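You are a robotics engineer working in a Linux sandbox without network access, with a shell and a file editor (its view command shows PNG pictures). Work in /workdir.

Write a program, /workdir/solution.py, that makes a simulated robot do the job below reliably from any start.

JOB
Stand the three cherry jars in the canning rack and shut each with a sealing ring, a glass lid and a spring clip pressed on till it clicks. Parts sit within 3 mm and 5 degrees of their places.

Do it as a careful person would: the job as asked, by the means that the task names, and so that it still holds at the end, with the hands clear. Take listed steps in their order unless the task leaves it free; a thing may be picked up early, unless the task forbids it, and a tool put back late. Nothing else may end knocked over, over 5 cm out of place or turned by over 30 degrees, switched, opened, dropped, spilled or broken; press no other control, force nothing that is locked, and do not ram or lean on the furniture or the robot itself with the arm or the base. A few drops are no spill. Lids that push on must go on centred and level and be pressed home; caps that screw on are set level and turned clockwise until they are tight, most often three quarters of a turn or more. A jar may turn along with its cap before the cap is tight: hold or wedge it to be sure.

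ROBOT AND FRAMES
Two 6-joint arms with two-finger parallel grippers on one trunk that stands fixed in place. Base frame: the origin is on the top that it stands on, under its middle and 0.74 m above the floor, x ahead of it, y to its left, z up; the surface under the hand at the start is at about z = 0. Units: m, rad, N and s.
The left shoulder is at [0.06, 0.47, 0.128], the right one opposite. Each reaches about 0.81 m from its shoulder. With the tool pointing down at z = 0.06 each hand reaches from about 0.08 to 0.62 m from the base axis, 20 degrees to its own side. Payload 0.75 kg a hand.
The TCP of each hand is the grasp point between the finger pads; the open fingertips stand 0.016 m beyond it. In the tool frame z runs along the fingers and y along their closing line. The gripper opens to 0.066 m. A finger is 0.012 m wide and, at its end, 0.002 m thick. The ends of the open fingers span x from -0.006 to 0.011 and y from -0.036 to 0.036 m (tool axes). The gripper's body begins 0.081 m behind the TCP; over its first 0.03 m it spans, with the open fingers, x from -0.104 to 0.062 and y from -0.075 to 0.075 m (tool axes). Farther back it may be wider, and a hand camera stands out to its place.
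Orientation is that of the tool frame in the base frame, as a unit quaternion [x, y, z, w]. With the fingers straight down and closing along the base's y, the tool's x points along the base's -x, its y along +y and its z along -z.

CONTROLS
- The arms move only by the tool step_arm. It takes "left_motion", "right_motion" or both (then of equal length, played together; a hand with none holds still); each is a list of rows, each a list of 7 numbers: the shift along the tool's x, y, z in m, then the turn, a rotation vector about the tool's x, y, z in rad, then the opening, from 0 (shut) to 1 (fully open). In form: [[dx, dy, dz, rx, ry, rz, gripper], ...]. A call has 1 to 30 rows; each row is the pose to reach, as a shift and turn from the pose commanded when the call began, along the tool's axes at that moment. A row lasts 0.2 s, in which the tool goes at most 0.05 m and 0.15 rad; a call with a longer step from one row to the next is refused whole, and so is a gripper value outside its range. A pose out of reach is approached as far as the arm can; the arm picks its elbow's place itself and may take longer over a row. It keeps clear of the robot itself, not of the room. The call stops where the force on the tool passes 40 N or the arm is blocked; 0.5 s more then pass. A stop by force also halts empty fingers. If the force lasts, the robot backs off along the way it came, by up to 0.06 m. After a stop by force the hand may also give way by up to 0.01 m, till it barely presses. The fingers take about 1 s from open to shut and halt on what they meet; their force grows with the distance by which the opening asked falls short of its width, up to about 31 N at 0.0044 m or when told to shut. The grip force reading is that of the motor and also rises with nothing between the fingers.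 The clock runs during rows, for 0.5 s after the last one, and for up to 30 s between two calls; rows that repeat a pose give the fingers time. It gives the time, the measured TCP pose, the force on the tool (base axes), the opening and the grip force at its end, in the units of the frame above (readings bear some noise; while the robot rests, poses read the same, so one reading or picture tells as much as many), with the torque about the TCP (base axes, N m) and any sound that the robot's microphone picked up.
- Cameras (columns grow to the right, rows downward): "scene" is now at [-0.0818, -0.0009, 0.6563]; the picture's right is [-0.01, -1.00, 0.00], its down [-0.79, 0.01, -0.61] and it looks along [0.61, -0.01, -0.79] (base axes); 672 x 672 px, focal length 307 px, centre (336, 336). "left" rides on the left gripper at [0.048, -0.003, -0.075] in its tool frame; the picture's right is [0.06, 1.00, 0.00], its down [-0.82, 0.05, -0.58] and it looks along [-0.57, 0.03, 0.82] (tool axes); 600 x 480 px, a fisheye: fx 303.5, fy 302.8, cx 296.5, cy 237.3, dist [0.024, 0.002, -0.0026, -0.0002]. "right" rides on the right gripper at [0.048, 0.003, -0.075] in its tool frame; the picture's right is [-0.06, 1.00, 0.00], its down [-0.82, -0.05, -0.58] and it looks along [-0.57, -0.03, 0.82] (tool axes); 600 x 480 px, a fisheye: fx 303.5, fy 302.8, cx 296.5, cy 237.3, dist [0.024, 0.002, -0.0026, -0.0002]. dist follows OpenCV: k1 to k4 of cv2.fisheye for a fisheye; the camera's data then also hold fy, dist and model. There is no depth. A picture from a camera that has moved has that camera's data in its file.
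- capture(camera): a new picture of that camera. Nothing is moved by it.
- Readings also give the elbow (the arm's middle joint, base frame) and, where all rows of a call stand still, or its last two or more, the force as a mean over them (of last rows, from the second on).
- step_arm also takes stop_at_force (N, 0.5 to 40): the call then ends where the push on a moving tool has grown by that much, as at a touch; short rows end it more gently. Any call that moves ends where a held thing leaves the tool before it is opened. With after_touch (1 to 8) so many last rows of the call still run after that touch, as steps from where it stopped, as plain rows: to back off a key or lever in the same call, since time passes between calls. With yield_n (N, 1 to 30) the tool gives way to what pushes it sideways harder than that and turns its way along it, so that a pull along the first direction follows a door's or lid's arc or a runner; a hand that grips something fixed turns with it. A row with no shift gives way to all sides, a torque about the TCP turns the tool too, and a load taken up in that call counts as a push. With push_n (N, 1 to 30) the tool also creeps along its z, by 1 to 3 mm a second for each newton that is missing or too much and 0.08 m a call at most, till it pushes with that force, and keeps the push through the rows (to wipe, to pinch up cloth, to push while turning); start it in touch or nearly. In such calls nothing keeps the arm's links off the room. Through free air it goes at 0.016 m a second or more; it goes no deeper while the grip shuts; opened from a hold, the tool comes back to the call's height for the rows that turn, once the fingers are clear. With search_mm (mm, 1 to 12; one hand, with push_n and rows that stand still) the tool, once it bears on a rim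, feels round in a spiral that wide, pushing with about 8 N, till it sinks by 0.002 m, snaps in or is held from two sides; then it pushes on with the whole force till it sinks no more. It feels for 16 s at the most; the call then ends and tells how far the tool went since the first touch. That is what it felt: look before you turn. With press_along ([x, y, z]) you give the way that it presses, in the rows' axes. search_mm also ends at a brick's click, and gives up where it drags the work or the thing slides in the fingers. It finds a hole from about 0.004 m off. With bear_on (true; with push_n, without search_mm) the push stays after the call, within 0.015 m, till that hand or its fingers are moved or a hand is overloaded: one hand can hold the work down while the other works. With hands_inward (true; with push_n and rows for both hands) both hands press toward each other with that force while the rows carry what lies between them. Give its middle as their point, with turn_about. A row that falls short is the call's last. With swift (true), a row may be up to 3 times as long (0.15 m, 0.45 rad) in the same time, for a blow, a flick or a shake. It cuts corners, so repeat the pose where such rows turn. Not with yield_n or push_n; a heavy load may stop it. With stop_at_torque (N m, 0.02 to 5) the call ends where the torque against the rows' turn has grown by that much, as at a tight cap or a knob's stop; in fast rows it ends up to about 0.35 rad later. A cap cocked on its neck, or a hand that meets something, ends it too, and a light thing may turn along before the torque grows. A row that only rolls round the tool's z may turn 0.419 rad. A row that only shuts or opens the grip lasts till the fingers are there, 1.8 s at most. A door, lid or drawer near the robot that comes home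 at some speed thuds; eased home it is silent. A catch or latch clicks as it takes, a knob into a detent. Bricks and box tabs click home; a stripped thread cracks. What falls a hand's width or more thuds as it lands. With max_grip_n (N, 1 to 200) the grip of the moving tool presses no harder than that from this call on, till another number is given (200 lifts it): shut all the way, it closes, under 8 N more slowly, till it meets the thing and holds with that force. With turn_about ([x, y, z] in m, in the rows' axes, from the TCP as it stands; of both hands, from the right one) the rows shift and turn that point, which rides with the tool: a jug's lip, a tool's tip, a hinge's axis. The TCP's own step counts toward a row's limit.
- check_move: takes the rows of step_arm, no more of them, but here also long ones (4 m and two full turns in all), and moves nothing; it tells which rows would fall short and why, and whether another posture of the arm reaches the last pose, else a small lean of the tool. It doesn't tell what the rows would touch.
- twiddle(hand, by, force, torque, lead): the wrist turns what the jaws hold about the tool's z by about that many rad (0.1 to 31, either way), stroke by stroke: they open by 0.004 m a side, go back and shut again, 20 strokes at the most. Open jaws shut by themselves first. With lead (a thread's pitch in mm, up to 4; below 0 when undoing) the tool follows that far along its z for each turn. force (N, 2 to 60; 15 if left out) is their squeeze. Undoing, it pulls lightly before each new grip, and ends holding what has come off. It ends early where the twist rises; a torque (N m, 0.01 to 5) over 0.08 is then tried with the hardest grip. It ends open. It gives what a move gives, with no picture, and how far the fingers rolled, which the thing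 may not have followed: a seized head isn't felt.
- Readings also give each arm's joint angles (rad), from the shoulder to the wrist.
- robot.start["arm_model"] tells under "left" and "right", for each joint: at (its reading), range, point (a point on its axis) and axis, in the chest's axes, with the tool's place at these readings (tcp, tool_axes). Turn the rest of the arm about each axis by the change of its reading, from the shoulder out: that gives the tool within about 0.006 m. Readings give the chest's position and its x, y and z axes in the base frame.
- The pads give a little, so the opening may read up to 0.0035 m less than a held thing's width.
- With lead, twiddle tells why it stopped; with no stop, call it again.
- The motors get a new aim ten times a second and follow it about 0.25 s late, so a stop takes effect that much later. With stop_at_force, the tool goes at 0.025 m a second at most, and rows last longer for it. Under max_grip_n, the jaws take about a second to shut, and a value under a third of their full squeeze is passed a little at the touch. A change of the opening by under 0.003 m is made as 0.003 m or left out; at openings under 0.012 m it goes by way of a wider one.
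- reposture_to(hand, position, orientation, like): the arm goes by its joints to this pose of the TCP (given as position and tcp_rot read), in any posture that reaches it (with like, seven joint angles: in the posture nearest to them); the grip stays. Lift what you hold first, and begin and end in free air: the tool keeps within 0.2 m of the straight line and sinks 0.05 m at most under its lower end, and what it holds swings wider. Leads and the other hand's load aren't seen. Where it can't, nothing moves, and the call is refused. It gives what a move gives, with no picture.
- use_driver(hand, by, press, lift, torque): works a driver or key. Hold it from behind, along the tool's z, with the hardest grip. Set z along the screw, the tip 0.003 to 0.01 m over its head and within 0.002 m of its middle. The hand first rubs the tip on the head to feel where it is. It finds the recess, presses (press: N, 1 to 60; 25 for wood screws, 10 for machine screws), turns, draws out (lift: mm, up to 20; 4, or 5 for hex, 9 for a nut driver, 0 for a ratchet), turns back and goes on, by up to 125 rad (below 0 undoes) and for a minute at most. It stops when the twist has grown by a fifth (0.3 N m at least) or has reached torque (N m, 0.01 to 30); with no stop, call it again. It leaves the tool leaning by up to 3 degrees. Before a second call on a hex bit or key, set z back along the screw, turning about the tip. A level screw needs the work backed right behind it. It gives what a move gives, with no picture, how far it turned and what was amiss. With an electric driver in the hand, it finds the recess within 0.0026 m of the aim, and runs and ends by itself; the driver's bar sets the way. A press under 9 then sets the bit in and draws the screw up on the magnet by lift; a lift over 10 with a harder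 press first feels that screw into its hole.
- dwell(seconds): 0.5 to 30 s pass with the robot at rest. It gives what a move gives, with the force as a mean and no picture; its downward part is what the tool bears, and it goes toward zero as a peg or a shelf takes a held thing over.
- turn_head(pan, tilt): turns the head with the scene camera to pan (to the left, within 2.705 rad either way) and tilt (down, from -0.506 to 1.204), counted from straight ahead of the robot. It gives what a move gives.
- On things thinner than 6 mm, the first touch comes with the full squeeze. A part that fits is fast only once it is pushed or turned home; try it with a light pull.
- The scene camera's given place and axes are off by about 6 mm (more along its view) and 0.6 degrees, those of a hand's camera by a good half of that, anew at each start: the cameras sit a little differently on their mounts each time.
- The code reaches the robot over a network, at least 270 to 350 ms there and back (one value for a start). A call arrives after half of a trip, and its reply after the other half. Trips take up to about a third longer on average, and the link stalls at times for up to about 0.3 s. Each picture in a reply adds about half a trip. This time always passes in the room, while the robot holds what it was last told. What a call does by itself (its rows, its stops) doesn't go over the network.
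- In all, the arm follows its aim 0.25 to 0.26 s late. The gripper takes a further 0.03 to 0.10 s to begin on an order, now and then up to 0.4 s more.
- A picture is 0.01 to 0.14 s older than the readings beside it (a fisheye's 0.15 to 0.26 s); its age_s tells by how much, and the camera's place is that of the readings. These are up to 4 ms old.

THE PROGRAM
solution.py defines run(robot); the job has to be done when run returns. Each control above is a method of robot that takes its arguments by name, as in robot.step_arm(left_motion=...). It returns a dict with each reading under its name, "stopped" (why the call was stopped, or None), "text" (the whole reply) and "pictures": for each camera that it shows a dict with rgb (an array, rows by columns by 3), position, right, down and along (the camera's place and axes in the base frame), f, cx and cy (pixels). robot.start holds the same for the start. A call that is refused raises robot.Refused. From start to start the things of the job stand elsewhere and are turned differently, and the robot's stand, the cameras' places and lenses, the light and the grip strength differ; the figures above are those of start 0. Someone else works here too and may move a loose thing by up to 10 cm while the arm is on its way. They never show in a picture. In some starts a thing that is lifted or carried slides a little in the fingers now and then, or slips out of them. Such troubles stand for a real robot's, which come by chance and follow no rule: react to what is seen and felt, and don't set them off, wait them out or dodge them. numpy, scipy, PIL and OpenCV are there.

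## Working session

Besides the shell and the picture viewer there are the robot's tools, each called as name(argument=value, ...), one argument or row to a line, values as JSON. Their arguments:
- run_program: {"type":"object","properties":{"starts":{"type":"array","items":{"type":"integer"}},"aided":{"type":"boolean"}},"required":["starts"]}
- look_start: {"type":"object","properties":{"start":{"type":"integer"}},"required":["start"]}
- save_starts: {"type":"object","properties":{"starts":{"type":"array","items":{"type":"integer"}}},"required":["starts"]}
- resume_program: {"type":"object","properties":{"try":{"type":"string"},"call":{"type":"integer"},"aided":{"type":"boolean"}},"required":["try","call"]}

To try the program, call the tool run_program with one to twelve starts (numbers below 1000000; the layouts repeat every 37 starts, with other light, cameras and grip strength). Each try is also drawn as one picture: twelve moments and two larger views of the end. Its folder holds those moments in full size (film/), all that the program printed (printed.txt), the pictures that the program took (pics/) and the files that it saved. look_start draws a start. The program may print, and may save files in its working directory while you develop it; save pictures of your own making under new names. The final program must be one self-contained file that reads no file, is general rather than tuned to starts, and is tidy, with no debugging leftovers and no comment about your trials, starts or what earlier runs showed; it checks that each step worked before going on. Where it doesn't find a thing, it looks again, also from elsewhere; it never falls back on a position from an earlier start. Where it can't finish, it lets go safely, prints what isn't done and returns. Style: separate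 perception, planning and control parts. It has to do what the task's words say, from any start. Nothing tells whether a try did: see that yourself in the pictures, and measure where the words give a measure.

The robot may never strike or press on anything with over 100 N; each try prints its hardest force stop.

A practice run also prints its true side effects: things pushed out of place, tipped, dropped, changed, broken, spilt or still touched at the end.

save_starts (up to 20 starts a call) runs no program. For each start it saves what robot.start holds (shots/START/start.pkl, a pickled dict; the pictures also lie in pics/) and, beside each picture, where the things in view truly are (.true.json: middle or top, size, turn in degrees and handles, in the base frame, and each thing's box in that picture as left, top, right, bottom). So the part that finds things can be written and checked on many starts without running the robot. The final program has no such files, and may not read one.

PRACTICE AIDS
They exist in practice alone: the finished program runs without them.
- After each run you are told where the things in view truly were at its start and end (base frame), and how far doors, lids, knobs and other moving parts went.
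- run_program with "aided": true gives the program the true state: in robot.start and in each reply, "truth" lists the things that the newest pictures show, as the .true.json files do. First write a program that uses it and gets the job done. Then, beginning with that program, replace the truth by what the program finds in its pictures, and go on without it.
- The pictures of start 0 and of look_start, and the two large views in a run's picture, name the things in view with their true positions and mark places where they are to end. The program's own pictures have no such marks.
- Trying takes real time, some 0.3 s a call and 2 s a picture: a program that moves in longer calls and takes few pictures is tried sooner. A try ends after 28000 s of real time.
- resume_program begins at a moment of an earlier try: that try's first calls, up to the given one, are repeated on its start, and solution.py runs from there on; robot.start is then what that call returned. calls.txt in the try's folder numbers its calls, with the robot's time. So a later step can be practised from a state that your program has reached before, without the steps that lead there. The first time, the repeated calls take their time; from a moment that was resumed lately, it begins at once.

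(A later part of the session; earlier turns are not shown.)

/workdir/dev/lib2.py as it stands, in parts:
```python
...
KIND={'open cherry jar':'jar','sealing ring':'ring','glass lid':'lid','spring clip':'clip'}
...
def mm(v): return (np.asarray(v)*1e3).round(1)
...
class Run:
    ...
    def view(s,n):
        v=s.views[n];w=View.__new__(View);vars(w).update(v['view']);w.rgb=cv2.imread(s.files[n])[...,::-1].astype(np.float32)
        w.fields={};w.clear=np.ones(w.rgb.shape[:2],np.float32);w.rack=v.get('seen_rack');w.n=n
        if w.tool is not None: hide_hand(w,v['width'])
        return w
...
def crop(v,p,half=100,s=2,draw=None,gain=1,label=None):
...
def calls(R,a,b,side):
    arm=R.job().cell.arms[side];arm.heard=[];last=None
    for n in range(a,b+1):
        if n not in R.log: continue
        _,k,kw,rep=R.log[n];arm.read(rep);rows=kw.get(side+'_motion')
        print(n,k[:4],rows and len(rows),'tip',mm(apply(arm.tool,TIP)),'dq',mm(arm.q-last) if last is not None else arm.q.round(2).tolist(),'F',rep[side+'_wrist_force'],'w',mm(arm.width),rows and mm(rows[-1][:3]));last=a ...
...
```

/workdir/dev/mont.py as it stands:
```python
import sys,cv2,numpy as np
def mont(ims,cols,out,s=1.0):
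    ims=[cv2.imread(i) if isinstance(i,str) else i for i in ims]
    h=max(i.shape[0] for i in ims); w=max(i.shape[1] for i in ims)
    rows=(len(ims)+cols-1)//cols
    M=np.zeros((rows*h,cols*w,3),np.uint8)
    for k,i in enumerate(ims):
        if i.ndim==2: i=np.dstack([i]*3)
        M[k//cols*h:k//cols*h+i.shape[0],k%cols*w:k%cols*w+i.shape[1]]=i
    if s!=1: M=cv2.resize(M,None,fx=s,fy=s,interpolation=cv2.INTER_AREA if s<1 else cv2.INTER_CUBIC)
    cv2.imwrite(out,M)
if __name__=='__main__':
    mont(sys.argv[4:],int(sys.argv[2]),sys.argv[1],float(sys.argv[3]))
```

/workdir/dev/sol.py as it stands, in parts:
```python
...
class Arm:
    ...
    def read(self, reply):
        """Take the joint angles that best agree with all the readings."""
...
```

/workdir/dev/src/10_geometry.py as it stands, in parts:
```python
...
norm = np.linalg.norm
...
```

```bash
cd /workdir; cat dev/lib2.py; cat dev/t2.sh; cat dev/x32.py; cat dev/mk2.sh; cat dev/pv.py; cat dev/pv2.py
```

```text
import sys,pickle,glob,json
sys.path.insert(0,'/workdir/dev')
exec(''.join(open(f).read() for f in sorted(glob.glob('/workdir/dev/src/*.py'))))
from mont import mont
np.set_printoptions(precision=1,suppress=True,linewidth=200)
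deg=np.degrees;sys._cls=globals()
KIND={'open cherry jar':'jar','sealing ring':'ring','glass lid':'lid','spring clip':'clip'}
CENTRE={'clip':-.0065*Z,'lid':.0095*Z,'jar':.0425*Z,'ring':.0045*X+.0015*Z}
def mm(v): return (np.asarray(v)*1e3).round(1)
def folder(run): return sorted(glob.glob(f'/workdir/runs/{run}*'))[0] if not run.startswith('/') else run
class Run:
    def __init__(s,run):
        s.dir=folder(run);d=pickle.load(open(s.dir+'/log.pkl','rb'));s.log={e[0]:e for e in d['log']};s.views={v['n']:v for v in d['views']};s.files=dict(zip(s.views,sorted([f for f in glob.glob(s.dir+'/pics/*.png') if '/000_' not in f],key=lambda f:int(f.split('/')[-1].split('_')[0]))[-len(s.views):]))
    def job(s,k=-1): return pickle.load(open(sorted(glob.glob(s.dir+'/ck_*'),key=lambda f:int(f.split('_')[-1][:-4]))[k],'rb'))[1]
    def view(s,n):
        v=s.views[n];w=View.__new__(View);vars(w).update(v['view']);w.rgb=cv2.imread(s.files[n])[...,::-1].astype(np.float32)
        w.fields={};w.clear=np.ones(w.rgb.shape[:2],np.float32);w.rack=v.get('seen_rack');w.n=n
        if w.tool is not None: hide_hand(w,v['width'])
        return w
def hide_hand(view,width):
    fingers = np.r_[finger_points(width), [(-0.06, y, -0.06) for y in (-0.08, 0.08)]]
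    for side in (-1, 1): view.hide(apply(view.tool, fingers[fingers[:, 1] * side >= 0]))
    view.clear[view.clear.shape[0] * 5 // 6:] = 0.0
def bgr(v): return np.ascontiguousarray(np.clip(v.rgb,0,255).astype(np.uint8)[...,::-1])
def crop(v,p,half=100,s=2,draw=None,gain=1,label=None):
    c=v.project(np.array(p)); M=np.array([[s,0,-s*(c[0]-half)],[0,s,-s*(c[1]-half)]])
    im=cv2.warpAffine(np.clip(bgr(v)*float(gain),0,255).astype(np.uint8),M,(int(2*half*s),int(2*half*s)),flags=cv2.INTER_CUBIC)
    for pts,col in (draw or []):
        px=v.project(pts).reshape(-1,2)@M[:,:2].T+M[:,2]
        for x in px:
            if np.all(np.abs(x)<5000): cv2.circle(im,tuple(np.rint(x*8).astype(int).tolist()),6,col,-1,cv2.LINE_AA,3)
    if label: cv2.putText(im,label,(2,12),0,.45,(0,255,255))
    return im
def marks(th,w,col=(255,0,255)): return (shown_marks(look_of(th),th.frame,w)[0],col)
def calls(R,a,b,side):
    arm=R.job().cell.arms[side];arm.heard=[];last=None
    for n in range(a,b+1):
        if n not in R.log: continue
        _,k,kw,rep=R.log[n];arm.read(rep);rows=kw.get(side+'_motion')
        print(n,k[:4],rows and len(rows),'tip',mm(apply(arm.tool,TIP)),'dq',mm(arm.q-last) if last is not None else arm.q.round(2).tolist(),'F',rep[side+'_wrist_force'],'w',mm(arm.width),rows and mm(rows[-1][:3]));last=arm.q
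def truth_thing(R,n,kind,near,yaw=0.):
    v=R.views[n];C=[t for t in v['truth'] if KIND.get(t['name'])==kind];t=min(C,key=lambda t:norm(near-np.array(t['centre'])))
    rk=[t for w in R.views.values() for t in w['truth'] if t['name']=='canning rack' and w['n']<=n][-1]
    g=((v.get('seen_rack') if v.get('seen_rack') is not None else v['rack'])[:3,3]-rk['centre'])*[1,1,0]
    Rm=turn(2,yaw);return Thing(kind,pose(np.array(t['centre'])+g-Rm@CENTRE[kind],Rm)),t
#!/bin/sh
# t2.sh run from to : compact trace
awk -v a=$2 -v b=$3 '$1>=a && $1<=b' runs/$1/trace.txt | grep -v -E " (rack [lr] after_look \[|trim |cal |jar under|carry len|survey|===== [jrlc])" | sed -E 's/^ *([0-9]+) +[0-9]+s +/\1 /; s/\[ +/[/g; s/  +/ /g; s/\. / /g; s/\.\]/]/g; s/ \[.(bring|let_go|pick|advance|seat|travel|play|recover|do|shift|dislodge|set_down|carry|go|aim|prepare|lower).*//' | cut -c1-140
CAP=1900
SEEN=Counter();PLANNED={}
def lodge(j,arm,cup,move):
    r=rng();k=arm.load.thing.kind
    if not PLANNED:
        for kk in r.permutation(['ring','lid','clip'])[:2]: PLANNED[kk]=int(r.integers(3))
    if k not in PLANNED or sum(k in s for s in j.world.stacks)<PLANNED[k] or SEEN[k]: return
    for _ in range(300):
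        p=np.r_[r.uniform(-.07,.07,2),0]
        if norm(p)>.07 or norm((CUPS-p)[:,:2],axis=1).min()<.051: continue
        goal=move.goal.copy();goal[:2,3]=apply(j.world.rack,p)[:2]
        q=arm.model.joints(shifted(goal,HEADROOM[k]*Z)@inv(arm.load.hold));pl=j.cell.planner(arm)
        if np.isfinite(q).all() and pl.allowed(q) and pl.clearance(q)[0]>.004: break
    else: return
    j.carry(arm,goal,HEADROOM[k]);SEEN[k]+=1;arm.grip(min(FULL_OPENING,arm.width+.012));raise Trouble('injected drop at %s'%mm(p[:2]).round())
wrap_method(Job,'seat',before=lodge)
#!/bin/sh
cd /workdir && cat dev/src/*.py dev/h2.py $1 > solution.py && python3 -m py_compile solution.py
# pv.py run from to cols scale [x y z half] : pictures of a harness run
exec(open('/workdir/dev/lib2.py').read())
R=Run(sys.argv[1]);ims=[]
N=[n for n in R.views if int(sys.argv[2])<=n<=int(sys.argv[3])] if ',' not in sys.argv[2] else [min(R.views,key=lambda n:abs(n-int(k))) for k in sys.argv[2].split(',')]
for n in N:
    v=R.view(n);lab='%d %s %s'%(n,R.views[n]['side'][0],R.views[n]['tag'][-1])
    if len(sys.argv)>6: ims.append(crop(v,np.array(sys.argv[6:9],float)/1e3,int(sys.argv[9]),float(sys.argv[5]),label=lab))
    else:
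        im=cv2.resize(bgr(v)[:400],None,fx=float(sys.argv[5]),fy=float(sys.argv[5]),interpolation=cv2.INTER_AREA);cv2.putText(im,lab,(3,14),0,.5,(0,255,255));ims.append(im)
mont(ims,int(sys.argv[4]),'/workdir/v/a.png')
# crops round the true place of a fallen thing: pv2.py run:from:to:kind ...
exec(open('/workdir/dev/lib2.py').read())
ims=[];cols=int(sys.argv[1])
for a in sys.argv[2:]:
    r,lo,hi,kind=a.split(':');R=Run('044_start'+r);N=[n for n in R.views if int(lo)<=n<=int(hi)];row=[]
    for n in N:
        v=R.view(n);rk=R.views[n]['rack'];T=[t for t in R.views[n]['truth'] if KIND.get(t['name'])==kind and norm(np.subtract(t['centre'],rk[:3,3])[:2])<.13 and t['centre'][2]<.07]
        if not T: continue
        rt=[t for w in R.views.values() for t in w['truth'] if t['name']=='canning rack' and w['n']<=n][-1]
        c=np.array(T[0]['centre'])+((v.rack if v.rack is not None else rk)[:3,3]-rt['centre'])*[1,1,0];d=norm(v.eye-c)
        h=303*.055/d;row.append(crop(v,c,h,120/h,label='%s %d d%.0f s%.0f'%(r,n,d*1e3,deg(angle_between(v.eye-c,Z)))))
    ims+=(row+[np.zeros((240,240,3),np.uint8)]*cols)[:cols]
mont(ims,cols,'/workdir/v/a.png')
```

```bash
cd /workdir; cat dev/h2.py | head -120; grep -n -E "injected|Trouble|: " runs/044_start104/trace.txt | grep -v -E "^[0-9]+: +[0-9]+ +[0-9]+s +(rack|trim|cal )" | head -5; cat runs/044_start104/printed.txt | sort | uniq -c | sort -rn | head
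```

```text
# ---- dev harness 2
import pickle, time, traceback, sys, functools
np.set_printoptions(precision=1,suppress=True,linewidth=200)
deg=np.degrees
KIND={'open cherry jar':'jar','sealing ring':'ring','glass lid':'lid','spring clip':'clip'}
CENTRE={'clip':-.0065*Z,'lid':.0095*Z,'jar':.0425*Z,'ring':.0045*X+.0015*Z}
class Spy:
    def __init__(s,robot):
        s._r=robot; s.start=robot.start; s.Refused=robot.Refused; s.log=[]; s.truth=robot.start.get('truth') or []; s.n=0; s.clock=0; s.rack=None; s.last={}
    def __getattr__(s,k):
        if k.startswith('__'): raise AttributeError(k)
        def call(**kw):
            if s.n>CAP: raise SystemExit
            cut=k=='step_arm' and inject(kw)
            d=getattr(s._r,k)(**kw); s.n+=1
            if cut: d=dict(d,stopped='injected: the held thing left the tool')
            s.n+=0; s.clock=d.get('clock',s.clock)
            if k=='capture':
                s.truth=d.get('truth') or []
                for t in s.truth:
                    if t['name']=='canning rack': s.rack=t
            else:
                s.log.append((s.n,k,kw,{a:b for a,b in d.items() if a not in('truth','pictures','text')}))
                if d.get('heard') or d.get('stopped'): T('!!',k,d.get('heard'),d.get('stopped'))
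            return d
        return call
TR=open('trace.txt','w');VIEWS=[];EVENTS=[];JOB=None
def T(*a): print('%4d %4.0fs'%(SPY.n,SPY.clock),*a,file=TR,flush=True)
def mm(v): return (np.asarray(v)*1e3).round(1)
def gauge():
    if SPY.rack is None or 'rack' not in JOB.world.furniture: return 0*X
    return (JOB.world.rack[:3,3]-SPY.rack['centre'])*[1,1,0]
def versus(thing,truth=None):
    c=apply(thing.frame,CENTRE[thing.kind]);C=[t for t in (truth or SPY.truth) if KIND.get(t['name'])==thing.kind]
    s='at %s tilt %.0f'%(mm(c).round(),deg(np.arccos(min(1,np.abs(thing.frame[2,:3]).max()))))
    if not C: return s
    t=min(C,key=lambda t:norm(c-t['centre']));return s+' err %s T(tilt %d z %s)'%(mm(c-t['centre']-gauge()),t['tilt'],mm(t['foot_top_z']))
def wrap_method(cls,name,after=None,before=None):
    f=getattr(cls,name)
    @functools.wraps(f)
    def g(*a,**k):
        if before: before(*a,**k)
        r=f(*a,**k)
        if after: after(r,*a,**k)
        return r
    setattr(cls,name,g)
def stack(): return [f.name for f in traceback.extract_stack() if f.name not in('g','<lambda>','stack','keep_view','look','look_at','<listcomp>')][-3:]
def keep_view(v,side,arm=None):
    v.n=SPY.n;loads={a.side:(a.load.thing.kind,a.tool@a.load.hold,a.tool) for a in JOB.cell.arms.values() if a.load}
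    VIEWS.append(dict(n=SPY.n,side=side,tag=stack(),truth=SPY.truth,view={k:x for k,x in vars(v).items() if k not in('rgb','clear','fields')},
        q=arm and arm.q,width=arm and arm.width,loads=loads,rack=JOB.world.furniture.get('rack'),loose=[(t.kind,t.frame) for t in JOB.world.loose],stacks=[dict(s) for s in JOB.world.stacks]))
wrap_method(Arm,'look',lambda v,arm:keep_view(v,arm.side,arm))
wrap_method(Workcell,'overview',lambda v,c:keep_view(v,'scene'))
def after_look(v,cell,arm,target):
    VIEWS[-1].update(target=target,seen_rack=v.rack)
    if norm((target-cell.world.rack[:3,3])[:2])<RACK_RADIUS+.03:
        T('   rack',arm.side[0],stack()[-1],'none' if v.rack is None else '%s yaw %.1f'%(mm(v.rack[:3,3]),deg(bearing(v.rack[:,0]))))
wrap_method(Workcell,'look',after_look)
wrap_method(Calibration,'add',lambda r,c,side,*a:T('cal',side,'%.2f'%r) if r>.5 or len(c.sightings)%7==0 else 0)
def after_explore(r,s):
    allt={}
    for v in VIEWS:
        for t in v['truth']: allt[t['name'],tuple(t['centre'])]=t
    T('gauge',mm(gauge()),{k:mm(f[:2,3]).round() for k,f in s.world.furniture.items()})
    for th in s.world.loose: T('  found',th.kind,'%.2f'%th.score,versus(th,list(allt.values())))
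wrap_method(Scout,'explore',after_explore)
wrap_method(Scout,'inspect',lambda r,s,th,side:T('inspect',th.kind,side[0],r and len(r),'%.2f'%th.score,versus(th)))
wrap_method(Scout,'search',lambda r,s,kind:T('FOUND',versus(r)),before=lambda s,kind:T('SEARCH',kind,s.world.missing and mm(s.world.missing.position)));wrap_method(Scout,'survey',before=lambda s,spots:T('survey',len(spots)))
wrap_method(Scout,'find_rack',before=lambda s,arm:T('FIND RACK'))
def lean(F,g): return deg(angle_between((F@g.tool)[:3,2],-Z))
wrap_method(Job,'advance',before=lambda j,k,c:T('=====',k,'cup',c))
wrap_method(Job,'pick',lambda r,j,arm,th,m,v:T('picked w %.1f'%(arm.width*1e3),'hold',mm(arm.load.hold[:3,3]-inv(m.grasp.tool)[:3,3])),
    before=lambda j,arm,th,m,v:T('move',m.side,'g%d'%GRASPS[th.kind].index(m.grasp),'final' if m.final else 'stage %s'%mm(m.goal[:2,3]),'cost %.2f lean %.0f/%.0f'%(m.cost,lean(m.source,m.grasp),lean(m.goal,m.grasp))))
wrap_method(Arm,'trim',lambda r,a,*x:T('   trim',mm(r)))
wrap_method(Arm,'lower',lambda r,a,goal,point,*x,**k:T('   lower',mm(a.miss(goal,point))))
_pu=place_under_ring
def place_under_ring(j,v):
    r=_pu(j,v);T('   jar under %.2f'%r.score,mm(r.position-j.position));return r
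wrap_method(Arm,'grip',lambda r,a,w,*x:T('   shut w %.1f'%(a.width*1e3)) if w==0 else 0)
wrap_method(Arm,'press',lambda r,a,f:T('   press',f,'tip',mm(apply(a.tool,TIP)),SPY.log[-1][3][a.side+'_wrist_force']))
_ph=place_held
def place_held(th,views,tool):
    view=views[0];r=_ph(th,views,tool);d=inv(tool)@r.frame@inv(th.frame)@tool
    T('   held %.2f'%r.score,'shift',mm(apply(d,TIP)-TIP),'rot',deg(to_rotvec(d)).round(1),versus(r,[v for v in VIEWS if v['n']==view.n][0]['truth']));return r
def after_seat(r,j,arm,th,cup):
    off=inv(j.world.seat(th.kind,cup))@th.frame
    T('SEATED' if r else 'NOT SEATED',th.kind,'%.2f'%rating(look_of(th),th.frame,[LASTV[-1]]),'off',mm(off[:3,3]),versus(th))
LASTV=[];wrap_method(Arm,'look',lambda v,arm:LASTV.__setitem__(slice(None),[v]))
wrap_method(Scout,'sits',after_seat)
wrap_method(Job,'press',lambda r,j,p,f:T('PRESSED',p.kind,mm(r),j.clicked))
wrap_method(Job,'__init__',lambda r,j,robot:globals().__setitem__('JOB',j))
def on_trouble(self,*a): Exception.__init__(self,*a);T('TROUBLE',*a,stack()[:2])
Trouble.__init__=on_trouble
class _P(pickle.Pickler):
    def reducer_override(s,o):
        if isinstance(o,type) and globals().get(o.__name__) is o and o.__module__==__name__: return (eval,('__import__("sys")._cls["%s"]'%o.__name__,))
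        if isinstance(o,Spy): return (dict,())
        return NotImplemented
sys._cls=globals()
def checkpoint(name):
    with open(f'ck_{name}.pkl','wb') as f: _P(f).dump((SPY.n,JOB))
wrap_method(Job,'advance',before=lambda j,k,c:checkpoint('%s%d_%d'%(k,c,SPY.n)))
_run=run
def run(robot):
    global SPY
    SPY=Spy(robot); t=time.time()
    try: (globals().get('experiment') or _run)(SPY)
    except SystemExit: print('CAPPED');T('CAPPED')
    except Exception: traceback.print_exc(file=sys.stdout);traceback.print_exc(file=TR)
    finally:
        pickle.dump(dict(log=SPY.log,views=VIEWS),open('log.pkl','wb'))
        T('calls',SPY.n,'pics',len(VIEWS),'real',round(time.time()-t),'cpu',round(time.process_time()))
def resume(robot,run,n):
    import glob
    global JOB
    d='/workdir/runs/'+run;f=max((f for f in glob.glob(d+'/ck_*') if int(f.split('_')[-1][:-4])<=n),key=lambda f:int(f.split('_')[-1][:-4]))
    JOB=J=pickle.load(open(f,'rb'))[1];J.cell.link.robot=robot;robot.n=n
    log=pickle.load(open(d+'/log.pkl','rb'))['log']
    for a in J.cell.arms.values():
        s=a.side
6: 101  212s gauge [ 5.8 -0.9 -0. ] {'rack': array([369.,  48.]), 'ring board': array([ 328., -245.]), 'clip board': array([416., 348.]), 'pot': array([636., 507.]), 'leaflet': array([579.,  46.])}
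110: 277  609s TROUBLE injected drop at [-55.  30.] ['bring', 'lodge']
     12 ring for cup 2: the fingers did not close on it as they should
      1 ring for cup 2: it has fallen
      1 ring for cup 2: injected drop at [-55.  30.]
      1 Not done: ring for cup 2; lid for cup 2; clip for cup 2
```

```bash
cd /workdir; sh dev/t2.sh 044_start104 270 380 | head -50; for s in 99 100 101 102 103 105 106 107 108 109 110; do echo "== $s"; sed -E 's/at \[.*//' runs/044_start$s/printed.txt | cut -c1-110 | uniq -c | head -14; done
```

```text
272 lower [-0 -0.1 0.1]
273 shut w 9.1
274 picked w 9.1 hold [-0 0 0.1]
277 !! step_arm thud None
277 TROUBLE injected drop at [-55 30]
279 TROUBLE it has fallen
279 SEARCH ring [307.7 43 115.6]
288 inspect ring r 3 0.42 at [308 44 12] tilt 1 err [9 1.2 0.1] T(tilt 0 z [10 13])
288 FOUND at [308 44 12] tilt 1 err [9 1.2 0.1] T(tilt 0 z [10 13])
288 ===== DISLODGE ring [-55 28 13] [2, 1, 2] at [308 44 12] tilt 1 err [9 1.2 0.1] T(tilt 0 z [10 13])
295 inspect ring r 2 0.64 at [308 44 12] tilt 1 err [8.9 2.8 -0.5] T(tilt 0 z [10 13])
296 move left g40 stage [160 60] cost 2.80 lean 1/0
300 rack l after_look none
302 lower [3 1.6 0.9]
303 shut w 4.3
304 picked w 4.2 hold [-3.3 0 0.9]
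307 held 0.50 shift [3.3 0.1 -1 ] rot [-0.1 -1.4 -0.5] at [165 56 27] tilt 1 err [5.2 -6.6 -0.3] T(tilt 0 z [25 28])
309 lower [0.4 0.8 0.2]
319 inspect ring r 2 0.65 at [164 59 2] tilt 1 err [5.9 -5.4 0.5] T(tilt 0 z [0 3])
319 move right g0 final cost 0.32 lean 1/0
328 lower [0.6 0.5 1.6]
329 shut w 0.0
331 TROUBLE the fingers did not close on it as they should
339 inspect ring l 2 0.68 at [165 61 2] tilt 1 err [7.3 -3.5 0.1] T(tilt 0 z [0 3])
340 move right g0 final cost 0.38 lean 1/0
347 lower [0.5 0.8 2.5]
348 shut w 0.0
350 TROUBLE the fingers did not close on it as they should
357 inspect ring r 2 0.65 at [165 62 3] tilt 1 err [7.1 -3.1 0.9] T(tilt 0 z [0 3])
357 move right g3 final cost 0.67 lean 21/22
365 lower [0.7 0.6 1.9]
366 shut w 0.0
368 TROUBLE the fingers did not close on it as they should
375 inspect ring r 2 0.65 at [165 64 3] tilt 1 err [7 -1.2 0.9] T(tilt 0 z [0 3])
376 move left g0 final cost 0.57 lean 1/0
== 99
      1 lid for cup 2: the right arm was stopped: stopped in row 6 (right hand): the held thing left the tool; the com
      1 lid for cup 2: it has fallen
      1 lid for cup 2: injected drop 
      1 lid for cup 2: it has fallen
      1 clip for cup 2: injected drop 
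      1 clip for cup 2: it has fallen
      1 clip for cup 2: no clip is to be found
      3 clip for cup 1: no clip is to be found
      5 clip among the jars: the fingers don't get down round it
      2 clip among the jars: there is no way to move it
      8 clip among the jars: the fingers don't get down round it
      9 clip for cup 1: the fingers don't get down round it
      2 clip for cup 1: there is no way to move it
      1 Not done: clip for cup 1
== 100
      1 jar for cup 3: it has moved
      1 jar for cup 3: there is no way to move it
      1 ring for cup 2: injected drop 
      1 ring for cup 2: it has fallen
      1 lid for cup 1: injected drop 
      1 lid for cup 1: it has fallen
      1 lid for cup 2: it is not where it was seen
      3 lid for cup 2: no lid is to be found
      1 lid for cup 2: it is not where it was seen
      9 lid for cup 2: no lid is to be found
      1 clip for cup 3: the left arm was stopped: stopped in row 5 (left hand): the held thing left the tool; the comm
      1 clip for cup 3: it has fallen
      1 clip for cup 1: it has moved
      1 Not done: lid for cup 2; clip for cup 2
== 101
      1 ring for cup 1: injected drop 
      1 ring for cup 1: it has fallen
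      1 lid for cup 3: it does not sit as it should
      1 lid for cup 3: the ring under it is no longer in its place
      1 lid for cup 2: injected drop 
      1 lid for cup 2: it has fallen
      1 lid for cup 2: no lid is to be found
     15 lid for cup 1: no lid is to be found
      1 Not done: lid for cup 1; clip for cup 1
== 102
      1 ring for cup 3: injected drop 
      1 ring for cup 3: it has fallen
      1 lid for cup 3: it has moved
      1 lid for cup 3: it is not where it was seen
      1 clip for cup 3: the left arm was stopped: stopped in row 27 (left hand): the held thing left the tool; the com
      1 clip for cup 3: it has fallen
      1 clip for cup 3: injected drop 
      1 clip for cup 3: it has fallen
      1 clip for cup 3: no clip is to be found
      1 While pressing on the clip: the left arm was stopped: stopped in row 4 (left hand): the force on the tool pass
      1 clip for cup 3: it has not clicked
     15 clip for cup 1: no clip is to be found
      1 Not done: clip for cup 1
== 103
      1 jar for cup 2: the left arm can't get to where it is needed
      1 ring for cup 2: injected drop 
      1 ring for cup 2: it has fallen
      4 ring for cup 2: the fingers did not close on it as they should
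      1 clip for cup 2: injected drop 
      1 clip for cup 2: it has fallen
      1 clip for cup 1: it is not where it was seen
     14 clip for cup 1: no clip is to be found
      1 Not done: clip for cup 1
== 105
      1 ring for cup 2: injected drop 
      1 ring for cup 2: it has fallen
      3 ring among the jars: the fingers did not close on it as they should
      1 ring for cup 2: the fingers don't get down round it
      1 lid for cup 1: there is no free way for the arm
      1 clip for cup 3: injected drop 
      1 clip for cup 3: it has fallen
     10 clip among the jars: the fingers did not close on it as they should
      1 clip among the jars: it is not where it was seen
      1 jar for cup 2: it does not go down on to its seat
      1 ring for cup 3: the fingers don't get down round it
      7 ring for cup 3: the fingers did not close on it as they should
      1 ring for cup 3: the fingers don't get down round it
      1 lid for cup 2: it is not where it was seen
== 106
      1 ring for cup 1: injected drop 
      1 ring for cup 1: it has fallen
      1 lid for cup 2: it has moved
      1 clip for cup 2: injected drop 
      1 clip for cup 2: it has fallen
      1 clip among the jars: the left arm was stopped: stopped in row 1 (left hand): the force on the tool passed its 
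      2 clip among the jars: the left arm fell short of its goal
      2 clip among the jars: it is not where it was seen
      1 clip among the jars: no ring is to be found
      1 jar for cup 1: it has moved
     11 jar for cup 1: it does not go down on to its seat
      1 clip for cup 2: the fingers don't get down round it
      1 Not done: jar for cup 1; ring for cup 1; lid for cup 1; clip for cup 1
== 107
      2 jar for cup 1: it has moved
      1 lid for cup 2: injected drop 
      1 lid for cup 2: it has fallen
      1 clip for cup 1: injected drop 
      1 clip for cup 1: it has fallen
     15 clip among the jars: there is no way to move it
      9 clip for cup 1: there is no way to move it
      1 Not done: clip for cup 1
== 108
      1 ring for cup 2: injected drop 
      1 ring for cup 2: it has fallen
      3 ring among the jars: the fingers did not close on it as they should
      1 ring among the jars: the right arm was stopped: stopped in row 14 (right hand): the held thing left the tool; 
      1 ring for cup 2: it has fallen
      1 ring for cup 2: the left arm was stopped: stopped in row 23 (left hand): the force on the tool passed its limi
      1 lid for cup 1: the ring under it is no longer in its place
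      1 ring among the jars: the left arm was stopped: stopped in row 4 (left hand): the force on the tool passed its 
      1 ring among the jars: it has slipped out of the fingers
      1 ring for cup 1: it has fallen
     11 ring for cup 1: the left arm fell short of its goal
      1 lid for cup 3: the rack is not to be found
      1 lid for cup 3: the right arm can't get to where it is needed
      1 lid for cup 3: the ring under it is no longer in its place
== 109
      1 jar for cup 3: it has moved
      1 jar for cup 3: there is no way to move it
      1 ring for cup 1: injected drop 
      1 ring for cup 1: it has fallen
      1 ring among the jars: the right arm was stopped: stopped in row 26 (right hand): the held thing left the tool; 
      1 ring for cup 1: it has fallen
      1 lid for cup 3: injected drop 
      1 lid for cup 3: it has fallen
      1 lid for cup 3: no lid is to be found
     15 lid for cup 2: no lid is to be found
      1 Not done: lid for cup 2; clip for cup 2
== 110
      1 ring for cup 2: injected drop 
      1 ring for cup 2: it has fallen
      1 ring for cup 2: the fingers did not close on it as they should
      1 lid for cup 1: it has moved
      1 lid for cup 3: injected drop 
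      1 lid for cup 3: it has fallen
      1 lid for cup 2: it does not sit as it should
      1 lid for cup 2: the fingers did not close on it as they should
      1 lid for cup 2: the ring under it is no longer in its place
      1 ring for cup 2: it does not sit as it should
      1 ring for cup 2: the fingers did not close on it as they should
      1 ring for cup 2: the fingers don't get down round it
      1 lid for cup 2: the ring under it is no longer in its place
      5 ring for cup 2: no ring is to be found
```

```bash
cd /workdir; grep -n -E "SEATED|TROUBLE|PRESSED" runs/044_start110/trace.txt | cut -c1-170 | sed -n 1,40p; echo; grep -h -E "NOT SEATED lid" runs/0{2,3,4}*/trace.txt | cut -c1-200 | head -20; grep -l -E "NOT SEATED lid" runs/0{2,3,4}*/trace.txt
```

```text
34: 137  322s SEATED jar 0.45 off [-0.7 -0.1 -0.7] at [377.  93.  52.] tilt 0 err [ 0.5 -0.2  0.2] T(tilt 0 z [10. 95.])
50: 170  387s SEATED jar 0.33 off [-0.2  0.8 -0.5] at [282.  45.  52.] tilt 0 err [-0.1  0.5  0.4] T(tilt 0 z [10. 95.])
66: 202  450s SEATED jar 0.43 off [ 0.   0.3 -0.4] at [287. 152.  52.] tilt 0 err [0.4 0.4 0.5] T(tilt 0 z [10. 95.])
83: 229  509s SEATED ring 0.78 off [-0.2 -0.7  0.3] at [289. 148.  94.] tilt 1 err [ 1.   0.3 -0.3] T(tilt 0 z [92. 95.])
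100: 258  570s SEATED ring 0.78 off [ 0.1 -0.3  0.3] at [377.  88.  94.] tilt 1 err [ 0.6 -0.4 -0.2] T(tilt 0 z [92. 95.])
109: 274  607s TROUBLE injected drop at [-35.  19.] ['bring', 'lodge']
110: 276  611s TROUBLE it has fallen ['let_go', 'release']
126: 303  677s TROUBLE the fingers did not close on it as they should ['bring', 'pick']
146: 335  737s SEATED ring 0.76 off [-0.8 -0.1  0.1] at [284.  40.  94.] tilt 1 err [-0.6  1.  -0.5] T(tilt 0 z [92. 95.])
150: 345  761s TROUBLE it has moved ['pick', 'confirm']
166: 377  837s SEATED lid 0.29 off [ 0.2 -0.   0.3] at [287. 153.  96.] tilt 0 err [-1.1  1.2 -0.2] T(tilt 0 z [ 86. 105.])
172: 386  859s PRESSED lid -0.5 False
181: 403  899s TROUBLE injected drop at [-13.   6.] ['bring', 'lodge']
182: 405  903s TROUBLE it has fallen ['let_go', 'release']
207: 446  995s SEATED lid 0.45 off [ 0.2 -0.2 -0.4] at [377.  93.  96.] tilt 0 err [ 1.9  0.5 -0.5] T(tilt 0 z [ 86. 105.])
213: 455 1015s PRESSED lid 0.4 False
230: 491 1095s NOT SEATED lid 0.42 off [0.7 3.2 2.4] at [281.  48.  98.] tilt 4 err [ 2.8 -0.  -5.2] T(tilt 10 z [ 87. 120.])
231: 491 1095s TROUBLE it does not sit as it should ['seat', 'accept']
241: 508 1140s TROUBLE the fingers did not close on it as they should ['bring', 'pick']
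256: 530 1188s TROUBLE the ring under it is no longer in its place ['aim', 'check_top']
258: 532 1195s TROUBLE the left arm fell short of its goal ['go', 'travel']
292: 589 1325s NOT SEATED ring 0.61 off [-2.4 10.4  8.3] at [274.  49. 102.] tilt 13 err [0.3 0.6 0.1] T(tilt 12 z [ 94. 111.])
293: 589 1325s TROUBLE it does not sit as it should ['seat', 'accept']
303: 607 1364s TROUBLE the fingers did not close on it as they should ['bring', 'pick']
312: 624 1405s TROUBLE the fingers don't get down round it ['bring', 'pick']
332: 655 1471s SEATED ring 0.42 off [-0.2 -0.6  0.3] at [286.  41.  94.] tilt 1 err [ 0.3  0.5 -0.4] T(tilt 0 z [92. 95.])
347: 680 1546s TROUBLE the ring under it is no longer in its place ['aim', 'check_top']
363: 750 1685s TROUBLE no ring is to be found ['recover', 'search']
369: 794 1781s TROUBLE no ring is to be found ['recover', 'search']
375: 838 1879s TROUBLE no ring is to be found ['recover', 'search']
381: 891 2031s TROUBLE no ring is to be found ['recover', 'search']
387: 935 2113s TROUBLE no ring is to be found ['recover', 'search']
426:1011 2320s SEATED clip 0.29 off [0.3 0.1 1.1] at [377.  93. 100.] tilt 1 err [ 0.8 -0.2 -0. ] T(tilt 0 z [ 80. 121.])
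435:1022 2348s PRESSED clip -0.8 True
463:1079 2475s SEATED clip 0.41 off [ 0.3 -0.4 -0.2] at [288. 152.  99.] tilt 1 err [ 1.2  0.9 -1.2] T(tilt 0 z [ 80. 121.])
469:1090 2497s PRESSED clip 0.4 True

 651 1318s NOT SEATED lid 0.46 off [ 1.9 -2.7 -3.4] at [358. -14.  91.] tilt 15 err [ 0.4 -0.9 -4.8] T(tilt 0 z [ 86. 105.])
 692 1390s NOT SEATED lid 0.45 off [ 2.3 -2.9 -3.7] at [358. -15.  91.] tilt 16 err [ 0.6 -0.1 -4.9] T(tilt 0 z [ 86. 105.])
 731 1462s NOT SEATED lid 0.42 off [-1.7 -6.  -4.5] at [358. -17.  90.] tilt 21 err [ 1.  -2.2 -6. ] T(tilt 0 z [ 86. 105.])
 883 1735s NOT SEATED lid 0.43 off [ 2.4 -2.4 -3.1] at [358. -15.  92.] tilt 14 err [ 0.6 -0.1 -4.4] T(tilt 0 z [ 86. 105.])
 361  746s NOT SEATED lid 0.31 off [0. 0. 0.] at [340.  92.  96.] tilt 0 err [-1.1 -1.5 -0.4] T(tilt 0 z [ 86. 105.])
 393  845s NOT SEATED lid 0.25 off [-0.  0.  0.] at [392.  73.  95.] tilt 0 err [-0.3 -1.6 -0.9] T(tilt 0 z [ 86. 105.])
 371  769s NOT SEATED lid 0.50 off [-0.  0.  0.] at [320. -39.  96.] tilt 0 err [ 0.1  0.4 -0.2] T(tilt 0 z [ 86. 105.])
 404  829s NOT SEATED lid 0.39 off [0. 0. 0.] at [320. -39.  95.] tilt 0 err [-1.  -0.6 -0.8] T(tilt 0 z [ 86. 105.])
 435  882s NOT SEATED lid 0.37 off [0. 0. 0.] at [320. -38.  95.] tilt 0 err [-1.  -0.7 -1.4] T(tilt 0 z [ 86. 105.])
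 467  940s NOT SEATED lid 0.25 off [0. 0. 0.] at [320. -38.  96.] tilt 0 err [-1.  -0.6 -0.3] T(tilt 0 z [ 86. 105.])
 366  758s NOT SEATED lid 0.40 off [0. 0. 0.] at [356. -50.  96.] tilt 0 err [ 1.  -1.4 -0.4] T(tilt 0 z [ 86. 105.])
 407  902s NOT SEATED lid 0.42 off [0. 0. 0.] at [305.  42.  95.] tilt 0 err [ 1.5 -0.6 -1.2] T(tilt 0 z [ 86. 105.])
 368  788s NOT SEATED lid 0.33 off [0. 0. 0.] at [290. -27.  95.] tilt 0 err [ 1.  -2.  -0.9] T(tilt 0 z [ 86. 105.])
 434  908s NOT SEATED lid 0.40 off [-0. -0.  0.] at [ 286. -133.   95.] tilt 0 err [-0.2 -1.4 -1. ] T(tilt 0 z [ 86. 105.])
 471  973s NOT SEATED lid 0.39 off [-0.  0.  0.] at [ 286. -133.   95.] tilt 0 err [ 0.9 -1.4 -1.2] T(tilt 0 z [ 86. 105.])
 506 1036s NOT SEATED lid 0.40 off [-0. -0.  0.] at [ 286. -134.   95.] tilt 0 err [-0.  -1.5 -0.8] T(tilt 0 z [ 86. 105.])
 436  932s NOT SEATED lid 0.42 off [3.5 5.6 5.9] at [326.  50. 102.] tilt 9 err [-0.5 -0.5 -1.4] T(tilt 12 z [ 86. 120.])
 491 1095s NOT SEATED lid 0.42 off [0.7 3.2 2.4] at [281.  48.  98.] tilt 4 err [ 2.8 -0.  -5.2] T(tilt 10 z [ 87. 120.])
runs/027_start0/trace.txt
runs/031_start0/trace.txt
runs/032_start38/trace.txt
runs/032_start43/trace.txt
runs/032_start50/trace.txt
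runs/034_start39/trace.txt
runs/034_start46/trace.txt
runs/044_start101/trace.txt
runs/044_start110/trace.txt
```

```bash
cd /workdir; sh dev/t2.sh 044_start110 456 535; echo; sh dev/t2.sh 044_start101 405 480
```

```text
462 inspect lid r 2 0.59 at [414 -132 10] tilt 1 err [0 -1 -0.3] T(tilt 0 z [0 19])
462 move right g1 final cost 0.07 lean 11/12
469 lower [-0.4 0.2 -0.1]
470 shut w 55.0
471 picked w 55.0 hold [-0.1 0 -0.1]
477 held 0.36 shift [-0.1 0.1 -1.9] rot [-0.1 -0 -0.1] at [281 46 121] tilt 0 err [-0.2 -0.6 0.7] T(tilt 0 z [110 130])
480 lower [0.2 0.7 1 ]
491 NOT SEATED lid 0.42 off [0.7 3.2 2.4] at [281 48 98] tilt 4 err [2.8 -0 -5.2] T(tilt 10 z [87 120])
491 TROUBLE it does not sit as it should
498 inspect lid l 2 0.45 at [282 50 94] tilt 17 err [3.2 1.9 -9.3] T(tilt 10 z [87 120])
498 move left g0 final cost 0.04 lean 17/0
505 lower [0.1 0.2 -0.4]
506 shut w 26.5
508 TROUBLE the fingers did not close on it as they should
515 inspect lid l 2 0.51 at [282 44 88] tilt 8 err [7.3 1.3 -14.6] T(tilt 20 z [84 123])
515 move left g0 final cost 0.02 lean 8/0
521 lower [-0.6 -0.4 -0.7]
522 shut w 55.8
523 picked w 55.8 hold [-0.4 0 -0.6]
529 held 0.26 shift [-0.3 -0.1 -1.3] rot [0.2 0.7 0.4] at [282 46 118] tilt 1 err [0.2 -3.9 -15.5] T(tilt 24 z [112 153])
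530 TROUBLE the ring under it is no longer in its place
532 TROUBLE the left arm fell short of its goal

408 inspect lid r 2 0.54 at [262 -475 11] tilt 1 err [0.2 0.2 0.8] T(tilt 0 z [0 19])
408 move right g3 final cost 0.11 lean 22/22
414 lower [-1.4 0.9 -0.4]
415 shut w 54.9
416 picked w 54.9 hold [1 0 -0.8]
422 held 0.24 shift [0.8 0.3 -1.6] rot [-0.2 1.5 2.1] at [328 46 120] tilt 2 err [-0 -1 -0.6] T(tilt 2 z [110 132])
425 lower [0.2 1.5 1.7]
436 NOT SEATED lid 0.42 off [3.5 5.6 5.9] at [326 50 102] tilt 9 err [-0.5 -0.5 -1.4] T(tilt 12 z [86 120])
436 TROUBLE it does not sit as it should
443 inspect lid l 2 0.43 at [326 50 100] tilt 16 err [-1.1 -0.9 -2.9] T(tilt 12 z [86 120])
443 move left g1 final cost 0.03 lean 4/12
451 lower [0 -0.3 -1.2]
452 shut w 55.1
453 picked w 55.1 hold [-0 0 -1.2]
459 held 0.30 shift [1 0 -0.8] rot [-0.8 -0.6 0.1] at [332 48 120] tilt 1 err [-0.8 1.2 0.3] T(tilt 8 z [106 134])
463 lower [2.1 -2 10.7]
470 held 0.29 shift [0 0.3 1.6] rot [-1 1.2 1 ] at [331 45 118] tilt 2 err [0.6 -0.2 -1.5] T(tilt 7 z [105 132])
475 lower [1.4 -2 8.9]
```

```bash
cd /workdir/dev; export OMP_NUM_THREADS=1; cat > q1.py <<'E'
exec(open('/workdir/dev/lib2.py').read())
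ims=[]
for run,lo,hi,p in (('044_start110',474,502,(.282,.047,.1)),('044_start101',422,448,(.326,.05,.1))):
    R=Run(run);row=[]
    for n in [n for n in R.views if lo<=n<=hi]:
        v=R.view(n);d=norm(v.eye-p);h=303*.05/d
        row.append(crop(v,p,h,130/h,label='%d %s'%(n,R.views[n]['tag'][-1])))
    ims+=(row+[np.zeros((260,260,3),np.uint8)]*10)[:10]
mont(ims,5,'/workdir/v/a.png')
E
python3 q1.py
```

```text
(no output)
```

View /workdir/v/a.png

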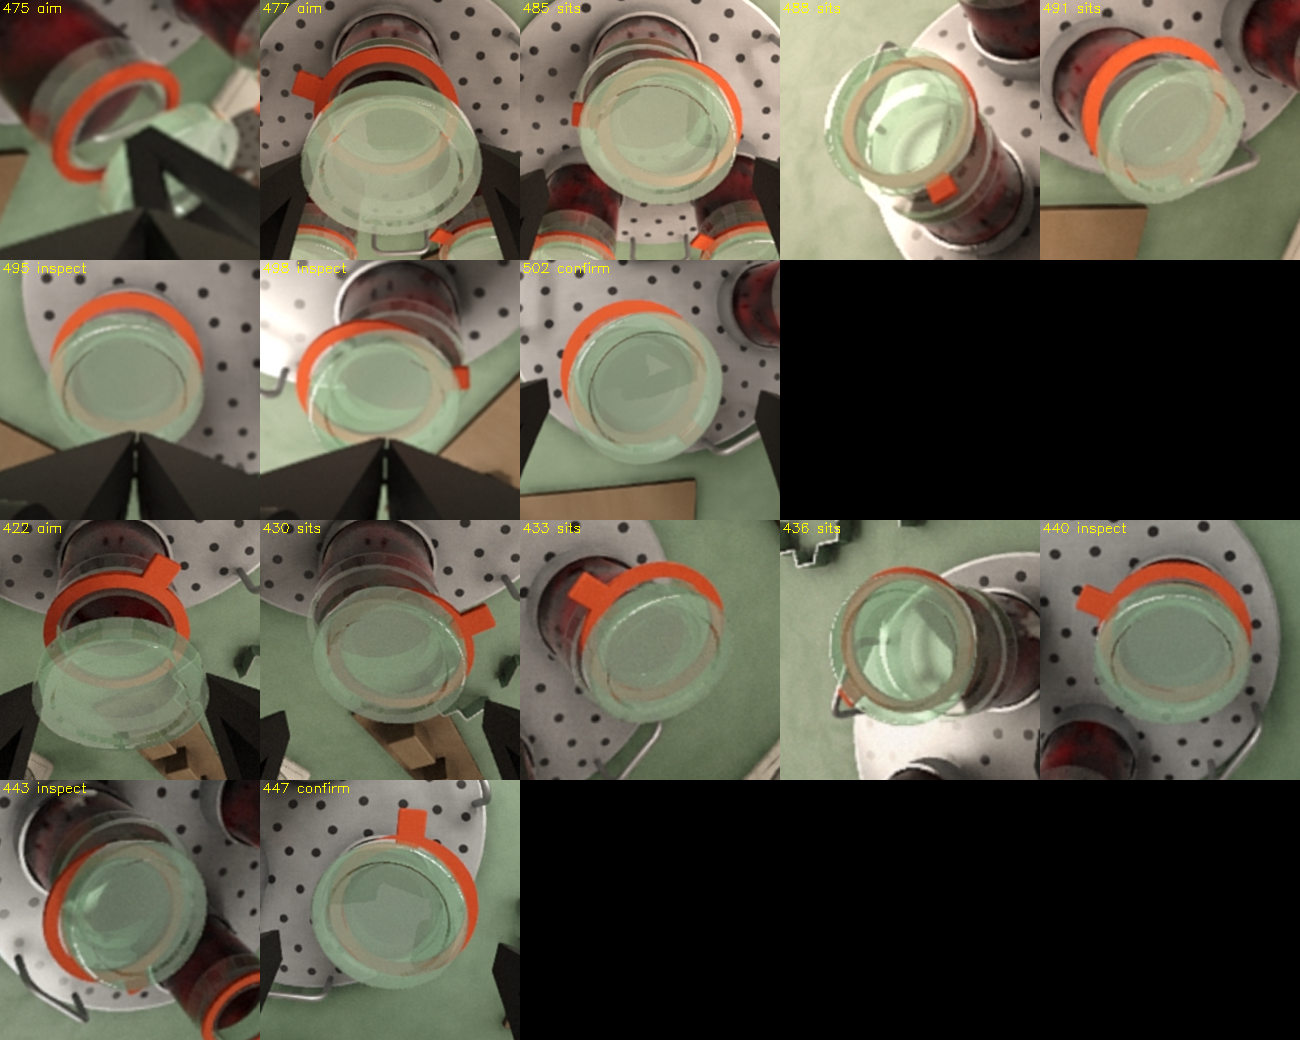

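```bash
cd /workdir/dev; export OMP_NUM_THREADS=1; cat > q2.py <<'E'
exec(open('/workdir/dev/lib2.py').read())
for run,lo,hi in (('044_start110',476,485),('044_start101',421,430),('044_start110',432,440)):
    R=Run(run);calls(R,lo,hi,'right');
    for n in R.views:
        if lo<=n<=hi+1:
            v=R.views[n];print('  view',n,v['side'],[(t['name'][:9],mm(t['centre']).tolist(),t['tilt']) for t in v['truth'] if t['name'] in KIND and t['centre'][2]>.04 ], 'tool y',v['view']['tool'][:3,1].round(2).tolist(),'z',v['view']['tool'][:3,2].round(2).tolist())
E
python3 q2.py
```

```text
476 step 2 tip [281.4  46.6 120.3] dq [1.19, 0.62, 0.98, -0.06, 1.34, 0.15] F [-0.2, -0.6, -1.1] w 55.0 [-0.1  0.8 -4.8]
478 step None tip [281.3  46.8 120.6] dq [ 0.6 -0.3 -0.3 -0.7 -0.4  0.3] F [0.1, -0.8, -0.9] w 55.0 None
479 step 6 tip [282.6  44.5 107.5] dq [ -6.5  -0.5  44.    7.4 -39.4  -2.8] F [2.6, 7.5, 2.4] w 55.0 [ 5.2 -2.6 14.2]
480 step 5 tip [283.1  45.4  96.6] dq [  1.    8.1  22.3  -3.7 -30.3   1.8] F [2.5, 6.0, 10.0] w 55.0 [ 4.6  1.4 19.5]
481 step 2 tip [277.6  49.4 104. ] dq [  9.8 -11.6  -2.1   5.   -3.8   1.4] F [1.1, 5.8, 5.5] w 55.0 [ -4.   -0.2 -10.7]
482 step 3 tip [282.6  47.1 104.1] dq [-9.3 -0.  -0.4 -1.4  1.6  0.4] F [0.9, -0.2, 1.4] w 65.9 [ 0.  0. -0.]
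483 step 7 tip [282.9  46.7 128.5] dq [  0.2  -0.9 -80.5  -1.6  86.2   0.2] F [-0.1, 1.3, -3.7] w 65.9 [-10.3  -0.1 -41.5]
484 step 2 tip [282.8  46.5 128.9] dq [ 0.  -0.5 -0.5  0.   1.6 -0. ] F [-1.5, -3.2, -2.2] w 65.9 [ 2.9 -0.1 10.5]
  view 477 right [('open cher', [377.0, 94.0, 52.0], 0), ('sealing r', [289.0, 148.0, 94.0], 0), ('glass lid', [376.0, 93.0, 96.0], 0), ('open cher', [287.0, 152.0, 52.0], 0), ('sealing r', [284.0, 41.0, 94.0], 0), ('glass lid', [282.0, 47.0, 120.0], 0), ('open cher', [282.0, 45.0, 52.0], 0), ('sealing r', [377.0, 89.0, 94.0], 0), ('glass lid', [287.0, 152.0, 96.0], 0)] tool y [-0.84, 0.54, -0.0] z [0.12, 0.17, -0.98]
  view 485 right [('open cher', [377.0, 94.0, 52.0], 0), ('sealing r', [289.0, 148.0, 94.0], 0), ('glass lid', [376.0, 93.0, 96.0], 0), ('open cher', [287.0, 152.0, 52.0], 0), ('sealing r', [280.0, 50.0, 96.0], 0), ('glass lid', [279.0, 49.0, 103.0], 10), ('open cher', [283.0, 44.0, 52.0], 0), ('sealing r', [377.0, 89.0, 94.0], 0), ('glass lid', [287.0, 152.0, 96.0], 0)] tool y [-0.84, 0.55, 0.0] z [0.11, 0.18, -0.98]
421 step 2 tip [330.   48.  120.3] dq [1.08, 0.55, 1.12, 0.02, 1.06, 0.01] F [3.2, 5.3, -0.2] w 54.9 [3.  0.4 7.1]
423 step None tip [330.   47.9 120.3] dq [-0.  -0.3  0.4 -0.   0.3 -0. ] F [2.7, 4.4, 0.5] w 54.9 None
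424 step 7 tip [331.5  49.  105.5] dq [  0.2  -5.8  66.8  -4.1 -88.3 -36.5] F [1.0, 2.6, 3.4] w 54.9 [ 8.  -1.7 20.6]
425 step 5 tip [331.8  51.2  97.3] dq [  0.6   5.3  22.3   2.4 -39.7   6.4] F [2.1, 5.3, 9.4] w 54.9 [ 5.8 -0.  12.2]
426 step 2 tip [331.7  51.2  97.6] dq [-0.5 -0.7  0.5  2.2 -0.4  0.8] F [2.2, 3.9, 3.3] w 54.9 [ -7.1   0.8 -10.3]
427 step 3 tip [330.4  52.3 106.1] dq [  4.1 -16.6   4.1  -4.2  -4.7   6.8] F [1.5, 0.2, 2.8] w 65.8 [-0. -0.  0.]
428 step 7 tip [330.3  53.  129.4] dq [ -1.   -8.6 -65.1   4.8  77.3  -4.1] F [-0.1, 1.3, -4.1] w 65.8 [-19.7   2.4 -39.8]
429 step 2 tip [330.5  52.7 129.8] dq [-0.4 -0.3 -0.8 -0.7  1.4  0. ] F [0.0, -1.8, -1.1] w 65.8 [ 5.5  0.1 11. ]
  view 422 right [('open cher', [341.0, -60.0, 52.0], 0), ('sealing r', [332.0, 44.0, 94.0], 0), ('open cher', [245.0, -12.0, 52.0], 0), ('sealing r', [345.0, -58.0, 94.0], 0), ('open cher', [335.0, 47.0, 52.0], 0), ('sealing r', [250.0, -15.0, 94.0], 0), ('glass lid', [334.0, 47.0, 121.0], 2)] tool y [-0.89, 0.45, -0.0] z [0.17, 0.33, -0.93]
  view 430 right [('open cher', [341.0, -60.0, 52.0], 0), ('sealing r', [325.0, 55.0, 99.0], 5), ('open cher', [245.0, -12.0, 52.0], 0), ('sealing r', [346.0, -57.0, 94.0], 0), ('open cher', [336.0, 47.0, 52.0], 0), ('sealing r', [250.0, -14.0, 94.0], 0), ('glass lid', [332.0, 51.0, 103.0], 12)] tool y [-0.9, 0.43, -0.01] z [0.19, 0.37, -0.91]
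432 step 2 tip [440.2 -24.  163.2] dq [0.51, 0.83, 0.97, 1.28, 1.52, 1.3] F [-4.0, -2.3, -2.1] w 65.5 [ 5.7 -2.5 -1.6]
434 step None tip [440.2 -23.9 163.5] dq [ 0.   0.2 -1.3 -0.1  0.4  0.5] F [-4.7, -2.9, -0.3] w 65.5 None
436 step 18 tip [ 250.7 -574.   264.9] dq [-1007.9 -1266.3   852.6 -1292.9   225.1 -1348.2] F [5.2, -3.2, 3.9] w 65.5 [  28.7 -438.3 -388.3]
437 step None tip [ 250.  -573.7  264.4] dq [ 0.2 -1.4  2.8 -0.8  0.7 -0.5] F [4.3, -2.8, 2.7] w 65.5 None
438 step None tip [ 249.7 -573.6  264.4] dq [-0.1 -0.4  0.5 -0.1  0.4 -0. ] F [5.8, -1.9, 1.7] w 65.5 None
439 step None tip [ 249.6 -573.6  264.3] dq [-0.1 -0.7  0.6 -0.1 -0.2 -0. ] F [5.2, -1.9, 2.2] w 65.5 None
440 step None tip [ 249.4 -573.6  264. ] dq [-1.  -0.4  1.4  0.4 -0.6 -0.4] F [3.9, -0.9, 2.2] w 65.5 None
  view 433 right [('open cher', [377.0, 94.0, 52.0], 0), ('sealing r', [289.0, 148.0, 94.0], 0), ('glass lid', [378.0, 93.0, 120.0], 1), ('open cher', [287.0, 152.0, 52.0], 0), ('sealing r', [284.0, 41.0, 94.0], 0), ('open cher', [282.0, 45.0, 52.0], 0), ('sealing r', [377.0, 89.0, 94.0], 0), ('glass lid', [287.0, 152.0, 96.0], 0)] tool y [0.87, 0.5, -0.0] z [-0.48, 0.83, -0.27]
  view 435 left [('open cher', [377.0, 94.0, 52.0], 0), ('sealing r', [289.0, 148.0, 94.0], 0), ('glass lid', [378.0, 93.0, 120.0], 1), ('open cher', [287.0, 152.0, 52.0], 0), ('sealing r', [284.0, 41.0, 94.0], 0), ('open cher', [282.0, 45.0, 52.0], 0), ('sealing r', [377.0, 89.0, 94.0], 0), ('glass lid', [287.0, 152.0, 96.0], 0)] tool y [0.67, -0.74, 0.0] z [0.0, 0.0, -1.0]
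```

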